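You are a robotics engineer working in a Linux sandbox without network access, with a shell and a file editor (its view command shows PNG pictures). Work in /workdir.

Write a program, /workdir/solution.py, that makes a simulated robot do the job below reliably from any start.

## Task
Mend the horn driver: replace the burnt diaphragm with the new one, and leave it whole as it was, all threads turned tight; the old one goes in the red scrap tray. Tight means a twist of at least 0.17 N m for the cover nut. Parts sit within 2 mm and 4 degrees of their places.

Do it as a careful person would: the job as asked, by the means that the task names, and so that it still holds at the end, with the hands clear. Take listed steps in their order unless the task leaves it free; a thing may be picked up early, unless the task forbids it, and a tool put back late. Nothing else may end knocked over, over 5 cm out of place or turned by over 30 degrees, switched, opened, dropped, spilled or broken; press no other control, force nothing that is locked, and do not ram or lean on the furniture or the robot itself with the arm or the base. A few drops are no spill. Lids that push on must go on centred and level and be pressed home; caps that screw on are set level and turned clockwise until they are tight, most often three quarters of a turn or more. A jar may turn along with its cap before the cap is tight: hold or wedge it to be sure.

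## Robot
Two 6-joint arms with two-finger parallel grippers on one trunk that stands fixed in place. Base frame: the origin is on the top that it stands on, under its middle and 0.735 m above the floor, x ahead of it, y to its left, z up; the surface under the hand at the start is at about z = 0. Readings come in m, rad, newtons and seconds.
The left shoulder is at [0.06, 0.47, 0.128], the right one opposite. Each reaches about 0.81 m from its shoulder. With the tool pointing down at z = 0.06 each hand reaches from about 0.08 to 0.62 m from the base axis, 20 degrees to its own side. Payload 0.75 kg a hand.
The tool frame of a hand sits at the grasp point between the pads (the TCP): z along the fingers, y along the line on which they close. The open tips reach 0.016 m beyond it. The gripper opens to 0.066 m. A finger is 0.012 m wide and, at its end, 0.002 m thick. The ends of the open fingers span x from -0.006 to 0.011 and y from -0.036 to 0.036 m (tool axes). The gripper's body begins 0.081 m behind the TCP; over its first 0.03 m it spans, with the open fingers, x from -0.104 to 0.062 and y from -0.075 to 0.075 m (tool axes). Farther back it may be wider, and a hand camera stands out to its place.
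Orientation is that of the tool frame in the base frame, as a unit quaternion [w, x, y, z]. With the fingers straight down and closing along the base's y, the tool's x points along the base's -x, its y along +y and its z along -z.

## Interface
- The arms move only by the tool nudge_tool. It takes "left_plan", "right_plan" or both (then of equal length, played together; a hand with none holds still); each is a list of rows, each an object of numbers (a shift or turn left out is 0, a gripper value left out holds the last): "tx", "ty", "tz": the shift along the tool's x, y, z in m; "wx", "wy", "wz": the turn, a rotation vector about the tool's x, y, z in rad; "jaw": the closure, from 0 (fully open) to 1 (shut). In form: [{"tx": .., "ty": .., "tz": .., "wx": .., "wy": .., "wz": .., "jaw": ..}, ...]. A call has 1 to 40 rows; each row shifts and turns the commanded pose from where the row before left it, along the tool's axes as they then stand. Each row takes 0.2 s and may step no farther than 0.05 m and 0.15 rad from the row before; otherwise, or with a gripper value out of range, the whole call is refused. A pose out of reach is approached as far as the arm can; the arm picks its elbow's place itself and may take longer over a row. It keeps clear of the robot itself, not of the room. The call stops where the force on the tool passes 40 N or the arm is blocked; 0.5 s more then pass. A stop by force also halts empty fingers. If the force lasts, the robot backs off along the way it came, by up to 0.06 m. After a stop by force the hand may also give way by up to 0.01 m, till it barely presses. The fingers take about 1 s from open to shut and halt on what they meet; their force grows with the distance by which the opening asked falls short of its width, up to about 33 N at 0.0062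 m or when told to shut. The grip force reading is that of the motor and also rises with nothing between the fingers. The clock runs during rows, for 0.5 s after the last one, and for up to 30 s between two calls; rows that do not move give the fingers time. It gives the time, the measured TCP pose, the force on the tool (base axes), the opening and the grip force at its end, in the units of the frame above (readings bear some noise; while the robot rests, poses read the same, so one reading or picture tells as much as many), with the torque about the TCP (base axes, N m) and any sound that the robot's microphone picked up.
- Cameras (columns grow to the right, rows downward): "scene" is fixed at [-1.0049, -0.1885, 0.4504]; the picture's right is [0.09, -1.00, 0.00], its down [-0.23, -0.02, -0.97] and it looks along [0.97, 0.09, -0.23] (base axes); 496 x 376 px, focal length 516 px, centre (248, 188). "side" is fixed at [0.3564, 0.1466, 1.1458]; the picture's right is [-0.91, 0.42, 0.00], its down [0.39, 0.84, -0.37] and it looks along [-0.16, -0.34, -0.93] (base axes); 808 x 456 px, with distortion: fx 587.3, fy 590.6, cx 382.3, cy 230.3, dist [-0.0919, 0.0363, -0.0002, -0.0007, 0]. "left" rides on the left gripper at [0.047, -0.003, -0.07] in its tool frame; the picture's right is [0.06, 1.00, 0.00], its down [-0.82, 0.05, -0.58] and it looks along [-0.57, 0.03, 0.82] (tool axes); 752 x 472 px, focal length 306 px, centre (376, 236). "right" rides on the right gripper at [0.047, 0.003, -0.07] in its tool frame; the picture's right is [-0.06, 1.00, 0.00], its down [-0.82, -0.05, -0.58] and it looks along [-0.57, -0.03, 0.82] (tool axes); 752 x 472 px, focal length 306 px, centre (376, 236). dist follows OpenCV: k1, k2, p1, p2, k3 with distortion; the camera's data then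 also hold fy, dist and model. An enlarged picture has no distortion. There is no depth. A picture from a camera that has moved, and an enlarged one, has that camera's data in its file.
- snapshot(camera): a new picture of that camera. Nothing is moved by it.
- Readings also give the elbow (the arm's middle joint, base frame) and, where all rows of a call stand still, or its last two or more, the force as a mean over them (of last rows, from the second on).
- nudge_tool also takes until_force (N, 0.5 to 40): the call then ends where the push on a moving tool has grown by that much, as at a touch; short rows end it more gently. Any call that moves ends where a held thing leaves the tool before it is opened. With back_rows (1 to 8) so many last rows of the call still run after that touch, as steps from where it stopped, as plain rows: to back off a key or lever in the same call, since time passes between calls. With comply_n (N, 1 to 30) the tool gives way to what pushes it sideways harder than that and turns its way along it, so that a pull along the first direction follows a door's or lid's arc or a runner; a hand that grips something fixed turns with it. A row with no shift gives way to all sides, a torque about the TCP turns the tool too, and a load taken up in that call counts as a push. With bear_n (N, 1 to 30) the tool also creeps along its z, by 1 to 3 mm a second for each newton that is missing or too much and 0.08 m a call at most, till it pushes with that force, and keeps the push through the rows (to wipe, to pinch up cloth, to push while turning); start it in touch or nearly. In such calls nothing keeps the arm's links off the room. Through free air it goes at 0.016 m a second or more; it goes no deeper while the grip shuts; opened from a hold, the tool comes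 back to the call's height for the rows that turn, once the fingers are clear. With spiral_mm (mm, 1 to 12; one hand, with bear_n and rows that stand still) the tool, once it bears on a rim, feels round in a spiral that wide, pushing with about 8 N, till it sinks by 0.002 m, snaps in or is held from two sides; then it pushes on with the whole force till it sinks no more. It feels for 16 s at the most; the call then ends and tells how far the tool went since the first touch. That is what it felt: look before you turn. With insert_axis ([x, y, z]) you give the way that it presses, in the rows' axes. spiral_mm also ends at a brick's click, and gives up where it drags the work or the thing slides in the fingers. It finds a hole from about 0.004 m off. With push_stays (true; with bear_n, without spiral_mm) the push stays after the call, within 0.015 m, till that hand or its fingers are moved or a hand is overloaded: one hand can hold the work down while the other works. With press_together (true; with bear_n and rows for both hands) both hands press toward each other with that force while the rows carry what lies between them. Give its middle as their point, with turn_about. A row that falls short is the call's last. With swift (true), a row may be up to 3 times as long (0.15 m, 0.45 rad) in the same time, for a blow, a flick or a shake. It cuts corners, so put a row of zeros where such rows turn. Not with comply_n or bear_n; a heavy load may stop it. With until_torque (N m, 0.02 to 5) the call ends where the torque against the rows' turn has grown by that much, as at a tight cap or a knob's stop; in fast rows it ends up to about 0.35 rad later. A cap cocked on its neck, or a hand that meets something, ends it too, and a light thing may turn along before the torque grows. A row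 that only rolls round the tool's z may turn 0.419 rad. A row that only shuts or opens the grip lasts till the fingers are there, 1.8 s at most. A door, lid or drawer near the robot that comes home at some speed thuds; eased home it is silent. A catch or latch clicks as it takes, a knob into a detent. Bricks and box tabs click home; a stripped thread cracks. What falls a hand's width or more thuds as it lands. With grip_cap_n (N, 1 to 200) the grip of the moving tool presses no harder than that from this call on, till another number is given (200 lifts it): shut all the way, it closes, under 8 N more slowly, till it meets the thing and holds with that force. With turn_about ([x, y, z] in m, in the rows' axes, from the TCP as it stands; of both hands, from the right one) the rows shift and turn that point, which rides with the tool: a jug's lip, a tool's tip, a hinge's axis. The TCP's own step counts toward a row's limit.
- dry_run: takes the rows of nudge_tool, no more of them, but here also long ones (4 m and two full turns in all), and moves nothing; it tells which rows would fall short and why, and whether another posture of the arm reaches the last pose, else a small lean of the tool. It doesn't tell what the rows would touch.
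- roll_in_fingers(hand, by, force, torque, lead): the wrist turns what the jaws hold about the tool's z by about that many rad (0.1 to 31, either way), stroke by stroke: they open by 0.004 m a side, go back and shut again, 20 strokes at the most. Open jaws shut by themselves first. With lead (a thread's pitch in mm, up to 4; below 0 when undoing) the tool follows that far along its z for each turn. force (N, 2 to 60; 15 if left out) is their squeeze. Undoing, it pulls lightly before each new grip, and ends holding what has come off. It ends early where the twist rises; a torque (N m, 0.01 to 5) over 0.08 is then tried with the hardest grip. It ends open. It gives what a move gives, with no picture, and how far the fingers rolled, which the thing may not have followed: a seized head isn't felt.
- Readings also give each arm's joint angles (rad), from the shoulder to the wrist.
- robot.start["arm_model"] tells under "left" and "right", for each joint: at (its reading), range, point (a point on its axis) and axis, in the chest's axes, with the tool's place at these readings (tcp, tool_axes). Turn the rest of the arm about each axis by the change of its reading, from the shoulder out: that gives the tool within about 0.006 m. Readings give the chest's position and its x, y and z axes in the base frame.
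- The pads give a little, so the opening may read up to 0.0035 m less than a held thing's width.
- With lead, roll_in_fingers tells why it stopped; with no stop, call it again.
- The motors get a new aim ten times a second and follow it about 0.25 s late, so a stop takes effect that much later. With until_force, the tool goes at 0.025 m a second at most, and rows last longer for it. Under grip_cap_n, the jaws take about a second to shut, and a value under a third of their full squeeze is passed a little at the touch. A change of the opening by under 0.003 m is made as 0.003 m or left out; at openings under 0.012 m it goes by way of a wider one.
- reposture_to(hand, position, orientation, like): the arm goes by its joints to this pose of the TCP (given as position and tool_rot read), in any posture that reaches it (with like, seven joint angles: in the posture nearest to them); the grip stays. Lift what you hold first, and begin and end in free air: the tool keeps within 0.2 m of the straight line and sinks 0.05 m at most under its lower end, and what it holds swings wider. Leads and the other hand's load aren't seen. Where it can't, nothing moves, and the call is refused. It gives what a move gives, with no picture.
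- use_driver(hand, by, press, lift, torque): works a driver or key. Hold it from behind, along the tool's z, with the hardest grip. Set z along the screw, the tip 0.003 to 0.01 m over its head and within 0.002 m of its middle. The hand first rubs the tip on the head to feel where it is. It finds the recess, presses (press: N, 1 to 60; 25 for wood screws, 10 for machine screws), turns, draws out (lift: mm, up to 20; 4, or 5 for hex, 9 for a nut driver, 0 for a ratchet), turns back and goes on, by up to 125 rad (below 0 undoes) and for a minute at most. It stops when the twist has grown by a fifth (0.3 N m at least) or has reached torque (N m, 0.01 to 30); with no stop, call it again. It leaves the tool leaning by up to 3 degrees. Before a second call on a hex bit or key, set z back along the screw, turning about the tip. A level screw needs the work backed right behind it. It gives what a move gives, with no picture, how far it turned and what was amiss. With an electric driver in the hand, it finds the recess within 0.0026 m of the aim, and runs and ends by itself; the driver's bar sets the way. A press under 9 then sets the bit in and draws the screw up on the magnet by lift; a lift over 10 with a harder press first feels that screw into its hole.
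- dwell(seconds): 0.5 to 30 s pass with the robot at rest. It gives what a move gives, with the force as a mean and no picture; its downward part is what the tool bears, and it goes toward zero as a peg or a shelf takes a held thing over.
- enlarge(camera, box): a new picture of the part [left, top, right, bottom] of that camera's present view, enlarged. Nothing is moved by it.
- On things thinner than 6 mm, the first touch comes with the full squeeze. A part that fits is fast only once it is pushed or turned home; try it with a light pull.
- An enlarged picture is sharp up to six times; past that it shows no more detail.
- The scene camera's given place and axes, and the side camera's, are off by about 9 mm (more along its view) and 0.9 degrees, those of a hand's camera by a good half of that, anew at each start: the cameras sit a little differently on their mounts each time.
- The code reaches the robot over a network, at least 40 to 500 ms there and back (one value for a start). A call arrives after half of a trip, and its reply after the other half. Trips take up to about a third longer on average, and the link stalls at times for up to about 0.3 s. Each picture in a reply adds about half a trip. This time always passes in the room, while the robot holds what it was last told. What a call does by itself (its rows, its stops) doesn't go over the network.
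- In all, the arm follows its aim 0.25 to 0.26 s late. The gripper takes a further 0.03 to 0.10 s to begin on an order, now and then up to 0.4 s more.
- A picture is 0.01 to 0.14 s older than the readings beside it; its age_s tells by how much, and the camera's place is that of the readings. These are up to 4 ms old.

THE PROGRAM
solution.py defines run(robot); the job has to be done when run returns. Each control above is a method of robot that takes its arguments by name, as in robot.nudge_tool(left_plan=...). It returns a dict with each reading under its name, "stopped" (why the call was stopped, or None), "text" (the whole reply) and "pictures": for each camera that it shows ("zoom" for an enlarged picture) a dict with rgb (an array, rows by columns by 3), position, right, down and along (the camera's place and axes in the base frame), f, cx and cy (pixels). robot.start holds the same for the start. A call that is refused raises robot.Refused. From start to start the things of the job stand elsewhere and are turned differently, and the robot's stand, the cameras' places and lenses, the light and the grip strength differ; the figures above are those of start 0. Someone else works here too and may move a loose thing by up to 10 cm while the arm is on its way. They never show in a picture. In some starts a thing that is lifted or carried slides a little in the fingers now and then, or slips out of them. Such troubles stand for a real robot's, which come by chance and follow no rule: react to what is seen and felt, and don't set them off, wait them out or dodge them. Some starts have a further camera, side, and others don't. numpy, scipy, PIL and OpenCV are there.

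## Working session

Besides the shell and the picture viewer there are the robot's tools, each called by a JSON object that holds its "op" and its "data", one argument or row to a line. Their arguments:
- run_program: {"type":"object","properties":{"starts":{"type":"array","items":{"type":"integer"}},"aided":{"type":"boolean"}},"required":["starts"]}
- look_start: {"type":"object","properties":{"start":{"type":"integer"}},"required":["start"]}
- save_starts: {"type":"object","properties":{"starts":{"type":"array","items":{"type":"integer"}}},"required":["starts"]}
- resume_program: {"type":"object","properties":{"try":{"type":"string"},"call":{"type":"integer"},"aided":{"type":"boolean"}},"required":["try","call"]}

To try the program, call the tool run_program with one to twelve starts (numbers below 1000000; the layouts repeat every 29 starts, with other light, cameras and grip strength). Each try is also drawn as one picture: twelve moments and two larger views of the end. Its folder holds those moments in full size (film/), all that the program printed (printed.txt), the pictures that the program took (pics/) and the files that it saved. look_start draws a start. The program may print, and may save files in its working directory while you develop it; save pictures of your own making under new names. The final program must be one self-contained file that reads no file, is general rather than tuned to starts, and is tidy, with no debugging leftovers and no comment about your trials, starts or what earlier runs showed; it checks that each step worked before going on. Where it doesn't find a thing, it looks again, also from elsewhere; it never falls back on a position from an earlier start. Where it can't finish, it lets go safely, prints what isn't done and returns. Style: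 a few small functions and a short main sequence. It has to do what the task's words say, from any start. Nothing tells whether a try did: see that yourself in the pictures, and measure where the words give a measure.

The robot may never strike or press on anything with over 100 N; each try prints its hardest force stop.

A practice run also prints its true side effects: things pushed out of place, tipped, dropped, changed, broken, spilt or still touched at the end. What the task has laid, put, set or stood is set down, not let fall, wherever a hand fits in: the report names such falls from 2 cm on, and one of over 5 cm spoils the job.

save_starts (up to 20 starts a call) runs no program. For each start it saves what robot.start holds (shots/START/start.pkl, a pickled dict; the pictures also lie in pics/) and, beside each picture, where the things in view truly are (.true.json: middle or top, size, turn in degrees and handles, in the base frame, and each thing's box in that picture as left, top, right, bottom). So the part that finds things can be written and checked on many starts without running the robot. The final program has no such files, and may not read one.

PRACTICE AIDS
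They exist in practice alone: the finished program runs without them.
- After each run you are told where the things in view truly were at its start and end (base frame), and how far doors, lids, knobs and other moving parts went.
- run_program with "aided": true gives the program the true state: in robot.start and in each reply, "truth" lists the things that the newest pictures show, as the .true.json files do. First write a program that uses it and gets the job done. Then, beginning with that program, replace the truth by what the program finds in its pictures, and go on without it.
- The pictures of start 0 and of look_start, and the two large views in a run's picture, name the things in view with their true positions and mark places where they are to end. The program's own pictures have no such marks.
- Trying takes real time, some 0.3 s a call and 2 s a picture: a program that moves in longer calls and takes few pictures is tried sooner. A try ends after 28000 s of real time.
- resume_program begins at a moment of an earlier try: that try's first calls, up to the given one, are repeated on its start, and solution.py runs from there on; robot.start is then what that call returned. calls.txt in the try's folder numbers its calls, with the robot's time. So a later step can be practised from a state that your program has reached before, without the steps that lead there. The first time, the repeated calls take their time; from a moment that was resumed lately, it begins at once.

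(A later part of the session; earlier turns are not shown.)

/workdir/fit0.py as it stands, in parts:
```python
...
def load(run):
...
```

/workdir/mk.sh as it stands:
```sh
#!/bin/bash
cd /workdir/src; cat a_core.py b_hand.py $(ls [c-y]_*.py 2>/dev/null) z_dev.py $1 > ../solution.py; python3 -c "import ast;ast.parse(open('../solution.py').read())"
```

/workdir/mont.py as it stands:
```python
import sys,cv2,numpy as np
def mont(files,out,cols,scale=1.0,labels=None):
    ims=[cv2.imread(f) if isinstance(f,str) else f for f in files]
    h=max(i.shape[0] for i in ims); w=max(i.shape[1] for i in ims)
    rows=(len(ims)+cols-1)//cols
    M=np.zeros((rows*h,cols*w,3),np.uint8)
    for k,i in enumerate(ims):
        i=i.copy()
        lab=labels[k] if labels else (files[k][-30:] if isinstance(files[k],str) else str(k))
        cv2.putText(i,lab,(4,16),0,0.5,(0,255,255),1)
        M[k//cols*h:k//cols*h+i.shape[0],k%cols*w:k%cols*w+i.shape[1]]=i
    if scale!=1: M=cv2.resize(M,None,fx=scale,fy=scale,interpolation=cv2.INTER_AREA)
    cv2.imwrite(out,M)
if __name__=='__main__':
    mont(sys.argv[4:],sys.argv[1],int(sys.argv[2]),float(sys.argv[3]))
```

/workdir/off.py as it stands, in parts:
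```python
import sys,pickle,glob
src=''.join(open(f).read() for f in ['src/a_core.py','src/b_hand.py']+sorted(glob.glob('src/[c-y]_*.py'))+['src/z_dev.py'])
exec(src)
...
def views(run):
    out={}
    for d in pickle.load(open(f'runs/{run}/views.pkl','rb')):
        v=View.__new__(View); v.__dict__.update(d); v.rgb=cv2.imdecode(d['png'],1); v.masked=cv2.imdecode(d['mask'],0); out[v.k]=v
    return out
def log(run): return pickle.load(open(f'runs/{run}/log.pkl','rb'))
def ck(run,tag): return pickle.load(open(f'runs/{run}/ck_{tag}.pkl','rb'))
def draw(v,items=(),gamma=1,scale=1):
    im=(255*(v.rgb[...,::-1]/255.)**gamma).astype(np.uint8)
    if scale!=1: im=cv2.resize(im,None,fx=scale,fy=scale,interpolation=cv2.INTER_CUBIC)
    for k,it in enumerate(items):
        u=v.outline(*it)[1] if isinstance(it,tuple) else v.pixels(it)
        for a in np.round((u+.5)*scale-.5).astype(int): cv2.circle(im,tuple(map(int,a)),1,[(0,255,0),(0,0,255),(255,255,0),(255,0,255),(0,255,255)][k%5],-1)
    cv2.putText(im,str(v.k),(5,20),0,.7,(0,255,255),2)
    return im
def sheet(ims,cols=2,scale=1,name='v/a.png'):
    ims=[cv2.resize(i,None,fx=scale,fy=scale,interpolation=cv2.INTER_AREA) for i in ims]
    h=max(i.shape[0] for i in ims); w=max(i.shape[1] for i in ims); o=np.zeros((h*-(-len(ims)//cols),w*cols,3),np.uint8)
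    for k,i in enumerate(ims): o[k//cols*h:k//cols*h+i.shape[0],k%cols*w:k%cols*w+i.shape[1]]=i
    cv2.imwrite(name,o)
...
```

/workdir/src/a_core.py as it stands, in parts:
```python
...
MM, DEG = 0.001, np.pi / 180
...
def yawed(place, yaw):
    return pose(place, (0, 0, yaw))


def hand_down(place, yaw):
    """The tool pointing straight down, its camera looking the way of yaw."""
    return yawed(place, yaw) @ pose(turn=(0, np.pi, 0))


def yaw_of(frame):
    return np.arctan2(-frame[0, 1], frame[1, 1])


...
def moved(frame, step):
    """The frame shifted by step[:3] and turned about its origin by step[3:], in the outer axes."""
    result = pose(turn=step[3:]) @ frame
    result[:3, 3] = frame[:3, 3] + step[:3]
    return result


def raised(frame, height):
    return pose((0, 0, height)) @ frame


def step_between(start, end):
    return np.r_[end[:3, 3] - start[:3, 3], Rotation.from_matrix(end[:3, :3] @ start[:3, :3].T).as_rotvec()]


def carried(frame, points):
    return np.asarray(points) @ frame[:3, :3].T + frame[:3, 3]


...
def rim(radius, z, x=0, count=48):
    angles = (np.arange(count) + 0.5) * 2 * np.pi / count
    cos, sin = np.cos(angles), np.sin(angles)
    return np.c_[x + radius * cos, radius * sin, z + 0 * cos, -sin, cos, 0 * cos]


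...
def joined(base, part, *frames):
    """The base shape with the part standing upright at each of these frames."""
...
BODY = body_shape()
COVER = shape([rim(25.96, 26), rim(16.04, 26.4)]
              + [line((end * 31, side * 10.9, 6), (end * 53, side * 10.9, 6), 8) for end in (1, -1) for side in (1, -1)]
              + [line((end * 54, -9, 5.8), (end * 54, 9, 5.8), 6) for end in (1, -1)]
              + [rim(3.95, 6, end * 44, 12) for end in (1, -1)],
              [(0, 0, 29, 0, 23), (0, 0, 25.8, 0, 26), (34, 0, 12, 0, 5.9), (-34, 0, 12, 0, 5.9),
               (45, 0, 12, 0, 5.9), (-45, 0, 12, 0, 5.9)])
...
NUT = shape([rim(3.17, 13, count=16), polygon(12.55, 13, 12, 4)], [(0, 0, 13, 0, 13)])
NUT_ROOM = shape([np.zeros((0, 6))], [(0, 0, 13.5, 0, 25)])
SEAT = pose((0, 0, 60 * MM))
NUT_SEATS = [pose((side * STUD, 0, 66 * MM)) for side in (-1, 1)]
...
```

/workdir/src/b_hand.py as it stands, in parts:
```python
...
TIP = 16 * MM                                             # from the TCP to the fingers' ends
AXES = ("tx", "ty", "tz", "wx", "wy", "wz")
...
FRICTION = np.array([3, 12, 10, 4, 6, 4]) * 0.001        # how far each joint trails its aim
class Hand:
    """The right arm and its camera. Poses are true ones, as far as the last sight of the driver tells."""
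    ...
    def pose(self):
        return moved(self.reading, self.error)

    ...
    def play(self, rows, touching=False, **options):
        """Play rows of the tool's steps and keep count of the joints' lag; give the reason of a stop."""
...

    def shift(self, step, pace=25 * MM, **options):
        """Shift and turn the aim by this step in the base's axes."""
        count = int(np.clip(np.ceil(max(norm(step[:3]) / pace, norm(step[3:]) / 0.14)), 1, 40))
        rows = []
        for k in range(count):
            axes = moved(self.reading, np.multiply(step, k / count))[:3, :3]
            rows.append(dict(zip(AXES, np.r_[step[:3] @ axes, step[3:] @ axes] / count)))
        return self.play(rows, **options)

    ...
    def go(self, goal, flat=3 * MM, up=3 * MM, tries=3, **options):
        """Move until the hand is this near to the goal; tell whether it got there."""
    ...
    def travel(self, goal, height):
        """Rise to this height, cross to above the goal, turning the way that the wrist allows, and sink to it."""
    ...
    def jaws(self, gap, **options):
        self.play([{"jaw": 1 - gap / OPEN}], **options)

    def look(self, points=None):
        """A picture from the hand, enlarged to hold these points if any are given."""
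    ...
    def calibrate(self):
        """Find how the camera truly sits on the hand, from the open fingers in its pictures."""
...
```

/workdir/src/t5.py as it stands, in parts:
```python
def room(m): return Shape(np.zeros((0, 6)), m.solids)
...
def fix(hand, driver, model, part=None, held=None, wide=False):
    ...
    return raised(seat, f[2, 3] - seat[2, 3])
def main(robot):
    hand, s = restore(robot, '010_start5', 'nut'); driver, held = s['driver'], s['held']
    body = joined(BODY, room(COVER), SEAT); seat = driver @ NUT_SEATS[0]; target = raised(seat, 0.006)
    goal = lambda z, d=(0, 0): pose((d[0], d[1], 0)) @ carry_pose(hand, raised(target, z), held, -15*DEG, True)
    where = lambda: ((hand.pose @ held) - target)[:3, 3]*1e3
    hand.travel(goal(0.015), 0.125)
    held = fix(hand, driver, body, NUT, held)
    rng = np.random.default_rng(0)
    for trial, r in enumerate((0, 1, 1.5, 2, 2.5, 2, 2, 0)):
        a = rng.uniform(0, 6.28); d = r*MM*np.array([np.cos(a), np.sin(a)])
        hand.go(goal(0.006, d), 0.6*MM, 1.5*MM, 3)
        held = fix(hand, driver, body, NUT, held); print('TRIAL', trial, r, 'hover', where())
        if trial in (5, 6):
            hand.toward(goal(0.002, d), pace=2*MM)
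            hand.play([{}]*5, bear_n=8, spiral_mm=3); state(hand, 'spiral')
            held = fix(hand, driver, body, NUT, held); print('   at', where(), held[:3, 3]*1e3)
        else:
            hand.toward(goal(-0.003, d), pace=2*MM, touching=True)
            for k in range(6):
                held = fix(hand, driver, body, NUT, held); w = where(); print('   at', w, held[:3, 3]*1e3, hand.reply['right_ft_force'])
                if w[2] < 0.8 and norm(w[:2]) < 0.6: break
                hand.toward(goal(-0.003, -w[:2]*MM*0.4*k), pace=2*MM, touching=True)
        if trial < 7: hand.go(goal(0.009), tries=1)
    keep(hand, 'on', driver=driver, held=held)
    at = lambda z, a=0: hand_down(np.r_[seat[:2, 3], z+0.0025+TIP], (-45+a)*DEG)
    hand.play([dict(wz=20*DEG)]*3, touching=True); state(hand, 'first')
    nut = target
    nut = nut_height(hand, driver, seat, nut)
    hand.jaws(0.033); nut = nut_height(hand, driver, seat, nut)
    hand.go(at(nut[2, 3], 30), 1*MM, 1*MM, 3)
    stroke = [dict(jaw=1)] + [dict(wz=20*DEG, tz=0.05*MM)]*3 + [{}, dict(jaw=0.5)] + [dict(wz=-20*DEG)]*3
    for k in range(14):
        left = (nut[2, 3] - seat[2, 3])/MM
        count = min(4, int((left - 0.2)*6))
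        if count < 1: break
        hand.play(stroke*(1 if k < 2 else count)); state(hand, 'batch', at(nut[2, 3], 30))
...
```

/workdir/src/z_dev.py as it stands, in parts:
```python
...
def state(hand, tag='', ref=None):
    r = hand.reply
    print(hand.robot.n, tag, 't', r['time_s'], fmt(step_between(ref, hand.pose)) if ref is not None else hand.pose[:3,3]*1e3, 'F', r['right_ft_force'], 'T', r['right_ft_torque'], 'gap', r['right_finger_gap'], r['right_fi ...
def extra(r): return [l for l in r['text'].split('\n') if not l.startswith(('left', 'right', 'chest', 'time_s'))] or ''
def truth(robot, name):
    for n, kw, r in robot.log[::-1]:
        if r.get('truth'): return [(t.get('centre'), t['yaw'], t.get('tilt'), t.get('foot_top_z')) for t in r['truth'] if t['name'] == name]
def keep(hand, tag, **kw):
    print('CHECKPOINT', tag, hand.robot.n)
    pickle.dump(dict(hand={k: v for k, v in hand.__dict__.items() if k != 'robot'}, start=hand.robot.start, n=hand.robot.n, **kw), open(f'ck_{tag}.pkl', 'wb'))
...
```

```bash
cd /workdir && python3 - <<'E'
s=open('src/b_hand.py').read()
a=s.index("    def shift("); b=s.index("    def go(")
s=s[:a]+'''    def shift(self, step, slack=None, pace=25 * MM, **options):
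        """Shift and turn the aim by this step in the base's axes, after a first row that takes up the slack."""
        count = int(np.clip(np.ceil(max(norm(step[:3]) / pace, norm(step[3:]) / 0.14)), 1, 39))
        rows, frame = [], self.reading
        for part in [slack] * (slack is not None) + [step / count] * count:
            rows.append(dict(zip(AXES, np.r_[part[:3] @ frame[:3, :3], part[3:] @ frame[:3, :3]])))
            frame = moved(frame, part)
        return self.play(rows, **options)

    def toward(self, goal, **options):
        """One move to the goal, leading each joint by its friction."""
        jacobian, step = self.jacobian(), step_between(self.pose, goal)
        lead = 0.8 * FRICTION * np.tanh(np.linalg.solve(jacobian, step) / 0.0015)
        return self.shift(step, jacobian @ (lead - self.lag), **options)

'''+s[b:]
open('src/b_hand.py','w').write(s)
s=open('src/t5.py').read()
a=s.index("    for trial, r in"); b=s.index("    keep(hand, 'on'")
s=s[:a]+'''    for trial, r in enumerate((0, 0, 0, 0, 2, 2, 2.5, 2, 3, 0)):
        a = rng.uniform(0, 6.28); d = r*MM*np.array([np.cos(a), np.sin(a)])
        hand.toward(goal(0.006, d), pace=2*MM)
        held = fix(hand, driver, body, NUT, held); print('TRIAL', trial, r, 'hover', where())
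        if trial in (7, 8):
            hand.toward(goal(0.002, d), pace=2*MM)
            hand.play([{}]*5, bear_n=8, spiral_mm=3); state(hand, 'spiral')
            held = fix(hand, driver, body, NUT, held); print('   at', where(), held[:3, 3]*1e3)
        else:
            hand.toward(goal(-0.001, d), pace=2*MM, touching=True)
            for k in range(6):
                held = fix(hand, driver, body, NUT, held); w = where(); print('   at', w, held[:3, 3]*1e3, hand.reply['right_ft_force'])
                if w[2] < 0.8 and norm(w[:2]) < 0.6: break
                hand.toward(goal(-0.001, -w[:2]/norm(w[:2])*MM*(norm(w[:2]) > 0.6)*(1+k)), pace=1*MM, touching=True)
        if trial < 9:
            hand.play([dict(wz=-10*DEG)]*2, touching=True)
            hand.toward(raised(hand.pose, 0.016), pace=4*MM); hand.go(goal(0.013), tries=1)
            held = fix(hand, driver, body, NUT, held); print('   up', where())
'''+s[b:]
open('src/t5.py','w').write(s)
E
./mk.sh t5.py
```

```text
(no output)
```

{"op": "resume_program", "data": {
  "try": "010_start5",
  "call": 293,
  "aided": true
}}

```text
start 5: the program ran to its end; ended at 916 s after 202 calls; force stops 1, the hardest at 40 N; side effects: none; picture: runs/012_start5/film.png
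truly, at the start (base frame, m): new diaphragm middle [0.069, -0.08, 0.011], turned 102.0 degrees; back cover middle [0.216, -0.145, 0.073], turned -45.0 degrees; cover nut middle [0.185, -0.114, 0.072], turned -45.0 degrees; cover nut middle [0.247, -0.176, 0.072], turned -45.0 degrees; red scrap tray top [0.364, -0.308, 0.004], turned -45.0 degrees; red scrap tray middle [0.364, -0.308, 0.015], turned -45.0 degrees; leaflet middle [0.424, 0.007, 0.133], turned -47.0 degrees
truly, at the end (base frame, m): back cover middle [0.216, -0.145, 0.073], turned -45.0 degrees; cover nut middle [0.185, -0.114, 0.072], turned -87.0 degrees; cover nut middle [0.071, -0.284, 0.007], turned 79.0 degrees; burnt diaphragm middle [0.367, -0.309, 0.015], turned -45.0 degrees; red scrap tray top [0.364, -0.308, 0.004], turned -45.0 degrees; leaflet middle [0.424, 0.007, 0.133], turned -47.0 degrees; red scrap tray middle [0.364, -0.308, 0.015], turned -45.0 degrees
T [-0.09, 0.01, 0.02] gap 0.0221 33.0 w 1.45  ['stops so far: 1, the hardest at 40 N']
477 tighten t 895.8 [0.37 0.07 1.78] mm [-0.27  0.05 -3.34] deg F [0.6, 0.5, 1.0] T [-0.05, -0.01, -0.18] gap 0.0221 32.6 w 1.517 stopped in row 3 (right hand): the torque grew by the amount asked; the commanded pose is now the measured one ['stops so far: 1, the hardest at 40 N', 'stopped in row 3 (right hand): the torque grew by the amount asked; the commanded pose is now the measured one']
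478 hold t 897.1 [0.37 0.07 1.78] mm [-0.27  0.05 -2.98] deg F [-0.6, 1.3, 0.4] T [-0.01, -0.02, -0.09] gap 0.0221 32.8 w 1.51  ['stops so far: 1, the hardest at 40 N']
480 NUT 1.0 [-0.14  0.07  0.07] mm [-0.31 -0.24 -9.75] deg
[([0.185, -0.114, 0.072], -85.0, 0, [0.066, 0.079])]
482 shut t 901.0 [ 0.73 -0.1  -0.78] mm [ 0.03 -0.42  0.41] deg F [2.1, 4.3, 1.5] T [-0.35, 0.01, -0.05] gap 0.0222 33.2 w 1.454  ['stops so far: 1, the hardest at 40 N']
483 tighten t 902.5 [ 1.03 -0.4  -0.78] mm [ 0.03 -0.25 -4.2 ] deg F [0.0, 1.5, 0.1] T [-0.23, 0.02, -0.17] gap 0.0221 33.3 w 1.532 stopped in row 4 (right hand): the torque grew by the amount asked; the commanded pose is now the measured one ['stops so far: 1, the hardest at 40 N', 'stopped in row 4 (right hand): the torque grew by the amount asked; the commanded pose is now the measured one']
484 hold t 903.8 [ 1.03 -0.3  -0.78] mm [ 0.04 -0.26 -3.73] deg F [-0.8, 1.8, -0.2] T [-0.14, 0.01, -0.17] gap 0.0221 33.4 w 1.524  ['stops so far: 1, the hardest at 40 N']
486 NUT 1.0 [-0.15  0.08  0.09] mm [ -0.3   -0.29 -11.14] deg
[([0.185, -0.114, 0.072], -86.0, 0, [0.066, 0.079])]
490 shut t 910.2 [-0.06  0.17  0.26] mm [-0.04 -0.04  0.01] deg F [-1.2, -1.9, 0.6] T [-0.01, -0.06, -0.05] gap 0.0223 33.6 w 1.454  ['stops so far: 1, the hardest at 40 N']
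491 tighten t 911.8 [ 0.54 -0.13  0.16] mm [-0.07 -0.08 -5.31] deg F [0.3, 1.8, 0.9] T [-0.23, 0.01, -0.16] gap 0.0221 33.3 w 1.546 stopped in row 4 (right hand): the torque grew by the amount asked; the commanded pose is now the measured one ['stops so far: 1, the hardest at 40 N', 'stopped in row 4 (right hand): the torque grew by the amount asked; the commanded pose is now the measured one']
492 hold t 913.1 [ 0.54 -0.13  0.16] mm [-0.07 -0.09 -4.86] deg F [-0.1, 1.6, 0.7] T [-0.21, 0.04, -0.1] gap 0.0221 33.2 w 1.541  ['stops so far: 1, the hardest at 40 N']
494 NUT 1.0 [-0.14  0.08  0.08] mm [ -0.3   -0.27 -11.82] deg
[([0.185, -0.114, 0.072], -87.0, 0, [0.066, 0.079])]
CHECKPOINT tight 495
```

```bash
cd /workdir; sed "s/\['stops so far.*//; s/; the commanded pose.*//" runs/012_start5/printed.txt | cut -c1-190 | head -100
```

```text
TRIAL 0 0 hover [0.51 0.6  3.5 ]
   at [-0.21  0.05  0.21] [ 1.45 -0.12 18.95] [0.8, 2.6, 8.3]
   up [-1.6  -1.35 12.28]
TRIAL 1 0 hover [ 1.34 -1.86  4.35]
   at [-0.36  0.1   0.38] [ 1.97 -0.15 18.38] [1.7, 2.2, -3.4]
   up [-1.17  0.12 13.2 ]
TRIAL 2 0 hover [-0.75 -0.26  5.57]
   at [-0.34  0.04  0.29] [ 1.99 -0.21 18.44] [-2.2, -0.8, 9.3]
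   up [ 3.29 -0.11 12.72]
TRIAL 3 0 hover [0.86 0.74 5.62]
   at [1.22 1.65 2.19] [-1.51 -0.35 18.65] [0.0, 1.9, 11.9]
   at [1.23 1.81 2.22] [-1.49 -0.35 18.62] [2.0, 3.1, 10.3]
   at [1.25 1.75 2.23] [-1.53 -0.35 18.65] [0.2, 3.1, 7.4]
   at [ 1.62 -0.93  2.1 ] [-3.69 -0.56 18.61] [2.1, 6.8, 4.2]
   at [-0.26  0.03  0.17] [-3.38 -0.6  18.74] [-2.6, -11.3, 2.4]
   up [ 8.21 -1.14 12.8 ]
TRIAL 4 2 hover [ 7.17 -2.09 10.88]
342 held 0.77 [-9.36  0.29 12.9 ] axis [2.05 0.67]
   at [-5.01  1.75  5.11] [-9.36  0.29 12.9 ] [0.6, -0.2, 11.2]
   at [-4.01  2.34  4.47] [-10.39   0.08  13.45] [-2.1, -3.9, 13.1]
   at [-3.16  1.98  3.69] [-11.46  -0.06  14.11] [-1.7, -3.1, 19.4]
   at [-2.43  1.65  2.98] [-12.36  -0.16  14.61] [-1.9, -3.2, 14.8]
   at [-1.04  0.47  1.1 ] [-16.15   0.06  16.23] [-2.2, -3.9, 17.0]
   at [-0.74  0.36  0.65] [-16.59   0.08  16.71] [-0.9, 1.4, 8.0]
357 held 0.0 [-20.74  -0.56  19.13] axis [7.12 1.94]
   up [ 3.3  -1.15  8.16]
359 held 0.0 [-16.89   0.17  23.68] axis [7.12 1.95]
TRIAL 5 2 hover [-0.94  1.37  3.28]
361 held 0.0 [-15.18   1.02  19.89] axis [7.14 1.95]
   at [-1.51  1.43  2.95] [-15.18   1.02  19.89] [0.4, 1.2, 6.1]
363 held 0.0 [-17.67   0.64  17.43] axis [7.05 2.  ]
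   at [-1.02  0.73  1.27] [-17.67   0.64  17.43] [-1.3, 3.7, 8.2]
365 held 0.0 [-18.29   0.49  16.5 ] axis [7.09 2.  ]
   at [-0.69  0.53  0.64] [-18.29   0.49  16.5 ] [-1.4, 3.0, 11.0]
367 held 0.0 [-18.38   0.56  16.46] axis [7.09 1.97]
   at [-0.8   0.71  0.98] [-18.38   0.56  16.46] [-1.4, 2.6, 8.5]
369 held 0.0 [-18.04   0.91  15.87] axis [7.29 2.01]
   at [-0.9   0.96  1.21] [-18.04   0.91  15.87] [0.2, 5.2, 9.8]
371 held 0.0 [-17.74   0.89  15.56] axis [7.49 2.02]
   at [-1.17  1.03  1.62] [-17.74   0.89  15.56] [0.8, 8.1, 6.7]
376 held 0.0 [-18.31  -0.66  15.1 ] axis [7.44 2.1 ]
   up [ 0.5  -0.03 12.32]
378 held 0.0 [-17.23   0.47  17.29] axis [7.52 2.11]
TRIAL 6 2.5 hover [-3.75 -0.56  3.56]
   at [-1.66  0.76  1.57] [-18.79   1.18  15.71] [0.1, -0.2, 8.1]
   at [-1.78  0.89  1.67] [-18.75   0.71  15.52] [-2.0, -3.7, 10.6]
384 held 0.78 [-18.42   0.29  15.22] axis [7.66 2.07]
   at [-2.17  0.89  2.01] [-18.42   0.29  15.22] [-1.3, -2.1, 7.6]
386 held 0.0 [-18.22  -0.28  14.92] axis [7.73 2.02]
   at [-2.19  0.94  2.15] [-18.22  -0.28  14.92] [-4.1, -6.6, 11.5]
388 held 0.0 [-17.72  -0.85  13.95] axis [7.8  1.98]
   at [-1.29  1.98  2.76] [-17.72  -0.85  13.95] [-4.5, -6.4, 7.2]
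390 held 0.0 [-17.99  -0.95  15.93] axis [7.8  1.98]
   at [-0.6   1.22  1.12] [-17.99  -0.95  15.93] [0.3, 7.6, 4.4]
395 held 0.0 [-20.81  -0.85  17.53] axis [7.87 2.15]
   up [ 1.21  2.34 12.32]
397 held 0.0 [-16.74   0.38  21.16] axis [7.86 2.15]
TRIAL 7 2 hover [-1.32  1.76  3.21]
399 spiral t 708.5 [ 165.05 -109.37   84.31] F [0.7, 2.7, -1.9] T [0.09, -0.12, -0.03] gap 0.0 26.1 w 1.358 stopped in row 5 (right hand): it sank and bears again, or is held from two sides
400 held 0.0 [-19.68   1.45  17.77] axis [7.83 2.16]
   at [-3.02  2.6  -7.79] [-19.68   1.45  17.77]
404 held 0.0 [-16.07   1.67  22.37] axis [7.84 2.12]
   up [-2.1  -0.34 10.85]
406 held 0.0 [-19.94   1.58  23.86] axis [7.84 2.12]
TRIAL 8 3 hover [ 2.26 -2.5   3.43]
408 spiral t 724.9 [ 148.09 -105.31   48.36] F [-0.2, 1.7, -1.7] T [-0.08, -0.06, 0.01] gap 0.0 25.1 w 1.396 stopped in row 5 (right hand): it sank and bears again, or is held from two sides
409 held 0.0 [-17.55   1.22  20.1 ] axis [7.89 1.99]
   at [-21.71   7.06 -44.89] [-17.55   1.22  20.1 ]
413 held 0.0 [-16.16   1.72  22.35] axis [7.9  1.92]
   up [-0.89 -0.6  10.22]
415 held 0.0 [-18.82   1.86  22.99] axis [7.92 1.91]
TRIAL 9 0 hover [ 3.27 -0.12  7.09]
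417 held 0.0 [-17.32   2.19  20.18] axis [7.94 1.91]
   at [-1.26  1.23  2.89] [-17.32   2.19  20.18] [0.8, 0.8, 2.6]
419 held 0.0 [-14.7    2.3   16.53] axis [7.94 1.91]
   at [-2.27  1.21  4.18] [-14.7    2.3   16.53] [0.1, 1.7, 2.6]
421 held 0.33 [-17.64  -2.44  12.45] axis [8.26 1.67]
   at [ 0.01 -2.83  6.43] [-17.64  -2.44  12.45] [-2.9, 2.3, 11.1]
423 held 0.25 [-16.87  -2.53  13.27] axis [8.21 1.7 ]
   at [-0.76  6.37  1.24] [-16.87  -2.53  13.27] [-1.7, -3.8, -0.6]
425 held 0.0 [-18.08  -2.11  14.2 ] axis [7.83 1.92]
   at [-1.47  0.77  1.41] [-18.08  -2.11  14.2 ] [0.3, 7.7, 0.8]
427 held 0.0 [-18.41  -1.96  13.14] axis [7.81 1.79]
   at [-1.51 -0.33  1.71] [-18.41  -1.96  13.14] [-5.1, -2.6, 0.1]
CHECKPOINT on 428
429 first t 754.0 [173.02 -99.58  90.03] F [-3.2, -3.0, 0.8] T [0.19, -0.02, 0.0] gap 0.0 25.8 w 2.386  
430 NUT 0.0 [1. 1. 3.] mm [ 0.  0. 12.] deg
432 NUT 0.94 [0.01 0.11 5.59] mm [-0.28 -0.22 -0.25] deg
436 batch t 764.3 [ 0.04 -1.31  0.37] mm [ 0.11 -0.32 -0.26] deg F [1.5, 3.2, -2.4] T [0.04, -0.08, 0.0] gap 0.0336 0.0 w 1.464  
437 NUT 1.0 [-0.16  0.04  5.6 ] mm [-0.42 -0.15  8.21] deg
438 batch t 768.2 [-0.67 -1.25  0.27] mm [ 0.46 -0.43 -0.09] deg F [0.3, 2.9, -1.6] T [0.14, -0.06, 0.0] gap 0.0337 0.0 w 1.463  
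439 NUT 1.0 [-0.14  0.05  5.39] mm [-0.33 -0.28  8.6 ] deg
440 batch t 780.1 [-0.22 -0.66  0.97] mm [ 0.84 -0.3  -0.15] deg F [1.7, 2.5, -1.4] T [0.12, 0.02, 0.01] gap 0.0332 0.1 w 1.463  
441 NUT 1.0 [-0.14  0.02  4.7 ] mm [-0.48 -0.25 10.56] deg
444 batch t 793.7 [ 1.33  0.02 -0.28] mm [-0.34 -0.25  0.22] deg F [-0.1, 0.1, 1.6] T [-0.16, 0.04, -0.04] gap 0.033 0.1 w 1.456  
445 NUT 1.0 [-0.14  0.07  4.14] mm [-0.45 -0.25 -7.75] deg
446 batch t 805.3 [ 2.09  0.4  -0.94] mm [-0.17 -0.19 -0.34] deg F [0.0, -2.2, 0.6] T [0.04, -0.03, 0.01] gap 0.0335 0.1 w 1.466  
447 NUT 0.98 [-0.14  0.04  3.42] mm [-0.29 -0.29 -5.35] deg
448 batch t 816.6 [ 2.34 -0.89 -1.08] mm [-0.33 -0.24 -0.41] deg F [-1.3, -3.7, -0.9] T [0.11, -0.03, 0.01] gap 0.0328 0.0 w 1.466  
449 NUT 0.98 [-0.13  0.02  2.77] mm [-0.39 -0.28 -4.28] deg
```

```bash
cd /workdir && sed "s/\['stops so far.*//; s/; the commanded pose.*//" runs/012_start5/printed.txt | cut -c1-210 | tail -n +101 | head -32; python3 - <<'E'
import pickle
L=pickle.load(open('/workdir/runs/012_start5/log.pkl','rb'))
for k,(n,kw,r) in enumerate(L):
    if r.get('stopped') and 'torque' not in r['stopped']: print(k+293,r['stopped'][:150])
E
ls runs/012_start5; tail -3 runs/012_start5/calls.txt | cut -c1-200
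```

```text
453 batch t 831.2 [-1.32 -0.02 -1.47] mm [ 0.18 -0.47  0.  ] deg F [2.7, 6.5, -0.1] T [-0.1, -0.02, 0.07] gap 0.0328 0.1 w 1.466  
454 NUT 1.0 [-0.14  0.06  2.09] mm [-0.42 -0.26  2.94] deg
455 batch t 842.4 [-0.82 -0.07 -0.55] mm [ 0.26 -0.24 -0.04] deg F [-0.2, 0.4, -0.9] T [-0.01, -0.04, -0.01] gap 0.0336 0.0 w 1.464  
456 NUT 1.0 [-0.16  0.03  1.52] mm [-0.31 -0.23 -4.33] deg
457 batch t 854.0 [-0.86  0.23 -0.61] mm [ 0.67 -0.22 -0.41] deg F [-0.1, -1.1, -1.5] T [0.18, -0.02, 0.01] gap 0.0328 0.1 w 1.468  
458 NUT 1.0 [-0.14  0.01  0.87] mm [-0.28 -0.29  2.65] deg
459 batch t 865.3 [-1.16  1.39 -0.53] mm [ 0.89 -0.56  0.05] deg F [0.1, 0.9, -0.6] T [0.07, -0.05, 0.0] gap 0.0331 0.1 w 1.466  
460 NUT 1.0 [-0.15  0.03  0.24] mm [-0.37 -0.18 11.36] deg
CHECKPOINT near 460
461 shut t 867.0 [-1.77  0.63 -0.22] mm [ 0.49 -0.26 -0.06] deg F [0.1, 1.5, -0.2] T [-0.05, -0.02, -0.04] gap 0.0227 32.5 w 1.466  
462 tighten t 871.8 [-0.67  2.03 -0.02] mm [  0.89  -0.14 -59.34] deg F [1.8, 7.1, 0.1] T [-0.19, 0.12, 0.07] gap 0.0223 33.4 w 2.501  
464 NUT 0.91 [0.   0.21 0.13] mm [ -0.22  -0.16 -11.38] deg
[([0.185, -0.114, 0.073], -56.0, 0, [0.066, 0.079])]
468 shut t 879.8 [-0.14  0.27  0.01] mm [-0.16  0.1  -0.08] deg F [-1.5, -5.1, 0.6] T [0.07, -0.03, 0.03] gap 0.0238 33.4 w 1.456  
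469 tighten t 885.9 [-1.04  1.67 -0.09] mm [ -0.07   0.06 -45.23] deg F [0.4, 1.4, 0.9] T [-0.15, -0.06, -0.07] gap 0.0221 33.1 w 2.248 stopped in row 17 (right hand): the torque grew by the amount asked
470 hold t 887.2 [-1.04  1.67 -0.09] mm [ -0.07   0.06 -45.13] deg F [0.5, 1.6, 0.9] T [-0.15, -0.1, -0.03] gap 0.0221 33.5 w 2.246  
472 NUT 0.97 [-0.04  0.14  0.01] mm [-0.23 -0.22 -6.49] deg
[([0.185, -0.114, 0.072], -82.0, 0, [0.066, 0.079])]
476 shut t 894.4 [0.37 0.07 1.78] mm [-0.13  0.1   0.24] deg F [-0.1, -3.5, -0.3] T [-0.09, 0.01, 0.02] gap 0.0221 33.0 w 1.45  
477 tighten t 895.8 [0.37 0.07 1.78] mm [-0.27  0.05 -3.34] deg F [0.6, 0.5, 1.0] T [-0.05, -0.01, -0.18] gap 0.0221 32.6 w 1.517 stopped in row 3 (right hand): the torque grew by the amount asked
478 hold t 897.1 [0.37 0.07 1.78] mm [-0.27  0.05 -2.98] deg F [-0.6, 1.3, 0.4] T [-0.01, -0.02, -0.09] gap 0.0221 32.8 w 1.51  
480 NUT 1.0 [-0.14  0.07  0.07] mm [-0.31 -0.24 -9.75] deg
[([0.185, -0.114, 0.072], -85.0, 0, [0.066, 0.079])]
482 shut t 901.0 [ 0.73 -0.1  -0.78] mm [ 0.03 -0.42  0.41] deg F [2.1, 4.3, 1.5] T [-0.35, 0.01, -0.05] gap 0.0222 33.2 w 1.454  
483 tighten t 902.5 [ 1.03 -0.4  -0.78] mm [ 0.03 -0.25 -4.2 ] deg F [0.0, 1.5, 0.1] T [-0.23, 0.02, -0.17] gap 0.0221 33.3 w 1.532 stopped in row 4 (right hand): the torque grew by the amount asked
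484 hold t 903.8 [ 1.03 -0.3  -0.78] mm [ 0.04 -0.26 -3.73] deg F [-0.8, 1.8, -0.2] T [-0.14, 0.01, -0.17] gap 0.0221 33.4 w 1.524  
486 NUT 1.0 [-0.15  0.08  0.09] mm [ -0.3   -0.29 -11.14] deg
[([0.185, -0.114, 0.072], -86.0, 0, [0.066, 0.079])]
490 shut t 910.2 [-0.06  0.17  0.26] mm [-0.04 -0.04  0.01] deg F [-1.2, -1.9, 0.6] T [-0.01, -0.06, -0.05] gap 0.0223 33.6 w 1.454  
491 tighten t 911.8 [ 0.54 -0.13  0.16] mm [-0.07 -0.08 -5.31] deg F [0.3, 1.8, 0.9] T [-0.23, 0.01, -0.16] gap 0.0221 33.3 w 1.546 stopped in row 4 (right hand): the torque grew by the amount asked
492 hold t 913.1 [ 0.54 -0.13  0.16] mm [-0.07 -0.09 -4.86] deg F [-0.1, 1.6, 0.7] T [-0.21, 0.04, -0.1] gap 0.0221 33.2 w 1.541  
494 NUT 1.0 [-0.14  0.08  0.08] mm [ -0.3   -0.27 -11.82] deg
309 stopped in row 4 (right hand): the force on the tool passed its limit at 40 N (the readings are from after the stop); the commanded pose is now the me
354 stopped in row 2 (right hand): the held thing left the tool; the commanded pose is now the measured one
399 stopped in row 5 (right hand): it sank and bears again, or is held from two sides; the commanded pose is now the measured one
408 stopped in row 5 (right hand): it sank and bears again, or is held from two sides; the commanded pose is now the measured one
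calls.txt
ck_near.pkl
ck_on.pkl
ck_tight.pkl
film
film.png
log.pkl
pics
printed.txt
solution.py
views.pkl
493 914.2 s nudge_tool
494 914.5 s snapshot
495 915.9 s nudge_tool
```

```bash
cd /workdir && python3 - <<'E'
s=open('src/t5.py').read()
open('src/t6.py','w').write(s[:s.index('def main')]+'''
def main(robot):
    hand = Hand(robot)
    T = {t['name']: t for t in robot.start['truth']}
    driver = yawed(np.array(T['back cover']['centre'])*[1,1,0], -45*DEG)
    WHOLE = joined(joined(BODY, room(COVER), SEAT), NUT_ROOM, *NUT_SEATS)
    hand.go(hand_down(carried(driver, (-0.03, -0.12, 0.2)), -45*DEG)); hand.calibrate()
    seat = driver @ NUT_SEATS[0]
    at = lambda z, a=0: hand_down(np.r_[seat[:2, 3], z+TIP], (-45+a)*DEG)
    hand.travel(at(0.17), 0.18); fix(hand, driver, WHOLE, wide=True)
    hand.go(at(0.095, -15)); hand.jaws(0.033); fix(hand, driver, WHOLE)
    hand.go(at(0.0685, -15), 0.7*MM, 1*MM, 5)
    def steps(n, d, tag):
        out = []
        for k in range(n):
            hand.play([dict(wz=d*DEG)], touching=True); r = hand.reply
            out.append(f"{-hand.wrist/DEG - w0:.1f}:{r['right_ft_torque'][2]:.2f}" + ''.join(f'[{x}]' for x in extra(r)))
        hand.look(); print(tag, ' '.join(out), 'gap', hand.gap, hand.reply['right_finger_force'], 'nut', truth(robot, 'cover nut')[0][1] + 45)
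    w0 = -hand.wrist/DEG
    steps(3, 1.5, 'free cw'); steps(3, -1.5, 'free ccw')
    hand.jaws(0)
    steps(10, -1.5, 'undo'); steps(10, -3, 'undo')
    steps(10, 3, 'do'); steps(10, 1.5, 'do')
    for k in range(3): steps(5, 1.5, 'more')
    hand.jaws(0.033); hand.go(at(0.0685, 15)); hand.jaws(0)
    for k in range(4): steps(5, 2, 'again')
    hand.jaws(0.033); hand.go(at(0.1))
''')
E
./mk.sh t6.py
```

```text
(no output)
```

{"op": "run_program", "data": {
  "starts": [1,2,3],
  "aided": true
}}

```text
start 1: the program ran to its end; ended at 98 s after 117 calls; force stops 0; side effects: none; picture: runs/013_start1/film.png
truly, at the start (base frame, m): new diaphragm middle [0.077, -0.173, 0.011], turned 44.0 degrees; back cover middle [0.216, -0.145, 0.073], turned -45.0 degrees; cover nut middle [0.185, -0.114, 0.072], turned -45.0 degrees; cover nut middle [0.247, -0.176, 0.072], turned -45.0 degrees; red scrap tray top [0.364, -0.308, 0.004], turned -45.0 degrees; red scrap tray middle [0.364, -0.308, 0.015], turned -45.0 degrees; leaflet middle [0.411, -0.016, 0.133], turned -53.0 degrees
truly, at the end (base frame, m): new diaphragm middle [0.077, -0.173, 0.011], turned 44.0 degrees; back cover middle [0.216, -0.145, 0.073], turned -45.0 degrees; cover nut middle [0.185, -0.114, 0.072], turned -69.0 degrees; cover nut middle [0.247, -0.176, 0.072], turned -45.0 degrees; red scrap tray top [0.364, -0.308, 0.004], turned -45.0 degrees; leaflet middle [0.411, -0.016, 0.133], turned -53.0 degrees; red scrap tray middle [0.364, -0.308, 0.015], turned -45.0 degrees
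free cw -1.3:0.03 -2.7:0.01 -4.3:0.02 gap 0.0331 0.0 nut 0.0
free ccw -3.6:0.01 -2.0:0.03 -0.3:0.00 gap 0.0331 0.1 nut 0.0
undo 0.4:-0.09 2.1:-0.07 4.1:-0.06 5.4:-0.07 7.1:-0.05 8.8:-0.05 10.0:0.00 11.7:-0.02 13.0:-0.01 14.7:-0.04 gap 0.0227 33.0 nut 15.0
undo 17.7:-0.02 20.9:-0.04 23.9:0.01 27.0:0.00 29.8:-0.05 33.2:0.01 35.7:-0.05 38.4:-0.05 41.9:-0.06 44.9:-0.01 gap 0.0223 33.2 nut 47.0
do 43.0:0.07 40.1:0.04 37.0:0.06 33.7:0.07 31.1:0.09 27.6:0.04 24.6:0.03 21.8:0.04 18.9:0.04 16.1:0.08 gap 0.0223 32.8 nut 20.0
do 14.7:0.09 13.1:0.09 11.6:0.07 10.2:0.05 8.7:0.09 7.3:0.05 5.8:0.06 4.3:0.09 2.8:0.06 1.5:0.09 gap 0.0223 33.4 nut 6.0
more -0.3:0.10 -1.5:0.11 -3.3:0.08 -4.5:0.07 -6.3:0.11 gap 0.0223 33.6 nut -1.0
more -7.4:0.15 -8.9:0.16 -10.4:0.19 -11.9:0.16 -13.2:0.20 gap 0.022 33.7 nut -7.0
more -14.6:0.20 -16.2:0.23 -17.3:0.18 -18.8:0.26 -20.2:0.20 gap 0.022 33.1 nut -13.0
again 29.2:0.06 27.8:0.15 26.2:0.20 24.5:0.28 22.9:0.28 gap 0.022 32.8 nut -14.0
again 20.9:0.31 19.3:0.33 17.3:0.33 15.3:0.42 13.4:0.39 gap 0.0223 33.2 nut -21.0
again 11.6:0.44 9.2:0.35 7.5:0.37 5.3:0.37 3.1:0.39 gap 0.0227 32.6 nut -23.0
again 1.4:0.37 -1.0:0.39 -4.4:0.16 -5.7:0.27 -9.0:0.05 gap 0.022 32.8 nut -24.0

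start 2: the program ran to its end; ended at 93 s after 117 calls; force stops 0; side effects: none; picture: runs/013_start2/film.png
truly, at the start (base frame, m): new diaphragm middle [0.096, -0.213, 0.011], turned 26.0 degrees; back cover middle [0.145, -0.074, 0.073], turned -45.0 degrees; cover nut middle [0.114, -0.043, 0.072], turned -45.0 degrees; cover nut middle [0.176, -0.105, 0.072], turned -45.0 degrees; red scrap tray top [0.293, -0.237, 0.004], turned -45.0 degrees; red scrap tray middle [0.293, -0.237, 0.015], turned -45.0 degrees; leaflet middle [0.363, 0.055, 0.133], turned -49.0 degrees
truly, at the end (base frame, m): new diaphragm middle [0.096, -0.213, 0.011], turned 26.0 degrees; back cover middle [0.145, -0.074, 0.073], turned -45.0 degrees; cover nut middle [0.114, -0.043, 0.072], turned -70.0 degrees; cover nut middle [0.176, -0.105, 0.072], turned -45.0 degrees; red scrap tray top [0.293, -0.237, 0.004], turned -45.0 degrees; leaflet middle [0.363, 0.055, 0.133], turned -49.0 degrees; red scrap tray middle [0.293, -0.237, 0.015], turned -45.0 degrees
free cw -1.6:-0.01 -2.7:0.01 -4.3:-0.04 gap 0.033 0.0 nut 0.0
free ccw -3.2:0.00 -2.0:-0.04 -0.6:-0.05 gap 0.033 0.0 nut 0.0
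undo 0.6:-0.09 1.6:-0.12 3.7:-0.09 4.9:-0.10 6.7:-0.07 8.3:-0.01 9.6:-0.09 11.3:-0.06 12.5:-0.10 14.5:-0.05 gap 0.0227 32.9 nut 15.0
undo 17.6:-0.04 20.5:-0.04 23.6:-0.05 26.5:-0.07 29.5:-0.05 32.5:-0.05 35.5:-0.01 38.4:0.00 41.3:-0.04 44.7:-0.03 gap 0.0227 32.7 nut 47.0
do 42.1:-0.01 39.3:0.07 36.7:0.06 33.7:0.07 30.5:0.09 27.1:0.02 24.5:0.08 21.2:0.00 18.6:0.09 15.5:0.02 gap 0.0221 33.1 nut 22.0
do 13.9:0.07 12.5:-0.01 11.0:0.05 9.7:-0.03 7.9:0.01 6.6:0.05 4.9:-0.01 3.6:0.09 2.4:0.07 0.7:0.02 gap 0.0221 32.6 nut 7.0
more -0.5:0.09 -2.2:0.09 -3.1:0.15 -5.0:0.08 -6.4:0.16 gap 0.0221 33.1 nut 0.0
more -8.2:0.06 -9.0:0.15 -10.9:0.14 -12.0:0.19 -13.2:0.22 gap 0.0221 32.7 nut -6.0
more -15.1:0.14 -16.2:0.21 -17.4:0.27 -18.6:0.34 -18.8:0.55 gap 0.0221 33.3 nut -11.0
again 28.2:0.13 26.8:0.22 25.0:0.21 23.0:0.29 21.3:0.31 gap 0.0221 32.6 nut -15.0
again 19.2:0.34 17.3:0.35 15.7:0.38 13.6:0.39 11.8:0.42 gap 0.0224 32.7 nut -21.0
again 10.1:0.45 7.7:0.42 5.6:0.36 3.5:0.35 1.4:0.39 gap 0.0227 33.2 nut -24.0
again -0.1:0.42 -2.7:0.35 -4.6:0.29 -7.8:0.12 -9.1:0.21 gap 0.0227 33.3 nut -25.0

start 3: the program ran to its end; ended at 112 s after 115 calls; force stops 0; side effects: none; picture: runs/013_start3/film.png
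truly, at the start (base frame, m): new diaphragm middle [0.054, -0.098, 0.011], turned 47.0 degrees; back cover middle [0.216, -0.145, 0.073], turned -45.0 degrees; cover nut middle [0.185, -0.114, 0.072], turned -45.0 degrees; cover nut middle [0.247, -0.176, 0.072], turned -45.0 degrees; red scrap tray top [0.364, -0.308, 0.004], turned -45.0 degrees; red scrap tray middle [0.364, -0.308, 0.015], turned -45.0 degrees; leaflet middle [0.406, 0.0, 0.133], turned -46.0 degrees
truly, at the end (base frame, m): new diaphragm middle [0.054, -0.098, 0.011], turned 47.0 degrees; back cover middle [0.216, -0.145, 0.073], turned -45.0 degrees; cover nut middle [0.185, -0.114, 0.072], turned -69.0 degrees; cover nut middle [0.247, -0.176, 0.072], turned -45.0 degrees; red scrap tray top [0.364, -0.308, 0.004], turned -45.0 degrees; leaflet middle [0.406, 0.0, 0.133], turned -46.0 degrees; red scrap tray middle [0.364, -0.308, 0.015], turned -45.0 degrees
12 fix 0.69 [ 0.5   0.81 -0.53] mm [0.21 0.2  0.72] deg  err [-2.05  0.31  0.99] mm [1.54 1.95 0.44] deg
free cw -1.1:0.03 -3.1:-0.03 -4.3:-0.03 gap 0.0329 0.1 nut 0.0
free ccw -3.3:0.00 -1.6:0.05 -0.5:-0.06 gap 0.0329 0.0 nut 0.0
undo 0.5:-0.11 2.6:-0.08 4.2:-0.06 5.3:-0.05 6.9:-0.02 8.5:-0.04 10.1:-0.09 11.7:-0.05 12.7:-0.11 14.7:-0.02 gap 0.0227 32.5 nut 16.0
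undo 17.7:-0.01 20.7:-0.05 23.7:-0.02 26.6:-0.06 29.7:0.00 33.0:-0.01 35.3:-0.05 38.8:-0.03 41.8:-0.05 44.6:-0.08 gap 0.0223 32.5 nut 48.0
do 42.2:0.00 39.3:0.01 36.4:0.08 33.5:-0.04 30.2:-0.01 27.1:0.02 24.7:0.07 21.0:0.02 18.3:-0.01 15.9:0.07 gap 0.0221 33.1 nut 20.0
do 13.8:-0.01 12.8:0.07 11.0:0.03 9.7:0.06 7.8:0.03 6.9:0.08 5.1:0.04 3.8:0.14 2.5:0.12 0.6:0.05 gap 0.0221 32.8 nut 6.0
more -0.7:0.11 -1.9:0.10 -3.6:0.14 -4.8:0.16 -6.5:0.17 gap 0.0221 32.9 nut -1.0
more -8.1:0.12 -9.0:0.18 -10.9:0.11 -12.2:0.24 -13.4:0.20 gap 0.0221 33.7 nut -7.0
more -14.7:0.22 -16.4:0.27 -19.0:0.06 -19.8:0.19 -21.4:0.12 gap 0.0221 32.9 nut -14.0
again 28.3:0.09 26.7:0.08 25.2:0.18 23.4:0.22 21.8:0.28 gap 0.0221 33.3 nut -15.0
again 20.1:0.31 18.1:0.35 16.3:0.35 14.4:0.34 12.7:0.34 gap 0.0223 33.2 nut -20.0
again 10.5:0.42 8.5:0.38 6.6:0.41 4.5:0.43 2.3:0.38 gap 0.0227 33.2 nut -23.0
again 0.1:0.32 -2.5:0.25 -5.1:0.21 -6.8:0.28 -9.2:0.11 gap 0.0218 32.6 nut -24.0
```

```bash
cd /workdir && python3 - <<'E'
exec(open('off.py').read())
L=log('012_start5')
for k,(n,kw,r) in enumerate(L):
    if 6<=k<=22 and n=='nudge_tool':
        P=kw['right_plan']; s=np.array([[row.get(a,0) for a in AXES] for row in P])
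        print(293+k,len(P),'slack',s[0,:3]*1e3,'rest',s[1:,:3].sum(0)*1e3,np.array(r['right_position'])*1e3,r['right_ft_force'],(r['stopped'] or '')[:30])
S=ck('009_start5','open')['start']; print(S['arm_model']['right']['range'], S['arm_model']['right']['point'][0])
import json
for s in range(29):
    st=pickle.load(open(f'shots/{s}/start.pkl','rb'))
    T={}
    for f in glob.glob(f'shots/{s}/pics/*.true.json'):
        for t in json.load(open(f))['things']: T[t['name']]=t
    w,x,y,z=st['right_tool_rot']
    print(s,st['right_position'],round(yaw_of(pose(turn=Rotation.from_quat([x,y,z,w]).as_rotvec()))/DEG),T['back cover']['centre'][:2],T.get('new diaphragm',{}).get('centre'),T['leaflet']['centre'][:2],T['leaflet']['yaw'])
V=views('009_start5'); W=views('010_start5')
def cyl(r,z,x=0): return rim(r*MM,z*MM,x*MM,24)[:,:3]
sheet([draw(v,[cyl(40,0),cyl(40,40),cyl(40,65),cyl(20,100,-10),cyl(20,150,-25)],gamma=.7)[150:,300:620] for v in (V[66],V[124],W[188])],3,1.5)
E
```

```text
299 5 slack [-0.19  0.29  1.67] rest [-1.08  1.35  7.59] [ 189.4 -116.9   93.5] [0.7, 2.4, 2.0] 
301 4 slack [-0.53  1.24 -3.75] rest [ 0.46 -0.83  4.51] [ 189.1 -117.7   90.2] [0.8, 2.6, 8.3] 
303 2 slack [0. 0. 0.] rest [0. 0. 0.] [ 189.4 -117.3   89.7] [0.1, 2.4, 2.0] 
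304 5 slack [-2.15  3.23 -5.23] rest [ -0.21   0.02 -16.  ] [ 189.4 -116.6  101. ] [-1.1, 0.8, -4.1] 
305 4 slack [ 1.94 -4.65  5.58] rest [-0.01 -1.33 -1.94] [ 188.5 -119.4  101.6] [2.2, 6.7, -1.1] 
307 5 slack [ 0.97 -0.43  8.93] rest [-0.88  1.74  6.18] [ 191.  -119.8   93.9] [-0.1, -0.2, 1.0] 
309 4 slack [ 0.43 -1.32  1.44] rest [1.74 1.42 5.31] [ 189.3 -117.9   89.9] [1.7, 2.2, -3.4] stopped in row 4 (right hand):
311 2 slack [0. 0. 0.] rest [0. 0. 0.] [ 189.1 -117.8   90.7] [1.6, 2.6, -1.0] 
312 5 slack [-0.66  1.89 -6.59] rest [ -0.29  -0.02 -16.  ] [ 189.2 -118.4  106.9] [0.0, 0.1, -4.4] 
313 4 slack [ 1.32 -3.98 11.01] rest [-0.46  0.49  4.36] [ 188.8 -118.1  102.7] [-0.1, 1.6, 2.2] 
315 5 slack [1.36 0.52 0.38] rest [-0.74  0.14  7.15] [ 189.2 -118.4   95.3] [-0.1, 1.3, 1.4] 
[[-3.05433, 3.05433], [-1.81514, 1.22173], [0.0, 0.0], [0.03491, 3.10669], [-3.05433, 3.05433], [-1.8326, 2.19911], [-3.05433, 3.05433]] [0.06, -0.47, -0.048]
0 [0.2774, -0.3136, 0.3638] 0 [0.216, -0.145] [0.043, -0.093, 0.011] [0.405, 0.004] -39.0
1 [0.2581, -0.3298, 0.3517] 0 [0.216, -0.145] [0.077, -0.173, 0.011] [0.411, -0.016] -53.0
2 [0.3271, -0.3502, 0.266] 0 [0.145, -0.074] [0.096, -0.213, 0.011] [0.363, 0.055] -49.0
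3 [0.2757, -0.3152, 0.3517] 0 [0.216, -0.145] [0.054, -0.098, 0.011] [0.406, 0.0] -46.0
4 [0.3811, -0.435, 0.286] 0 [0.145, -0.074] [0.02, -0.187, 0.011] [0.29, 0.098] -52.0
5 [0.269, -0.3208, 0.3584] 0 [0.216, -0.145] [0.069, -0.08, 0.011] [0.424, 0.007] -47.0
6 [0.3649, -0.4156, 0.2849] 0 [0.216, -0.145] [0.071, -0.105, 0.011] [0.439, -0.043] -35.0Traceback (most recent call last):
  File "<stdin>", line 15, in <module>
KeyError: 'leaflet'
```

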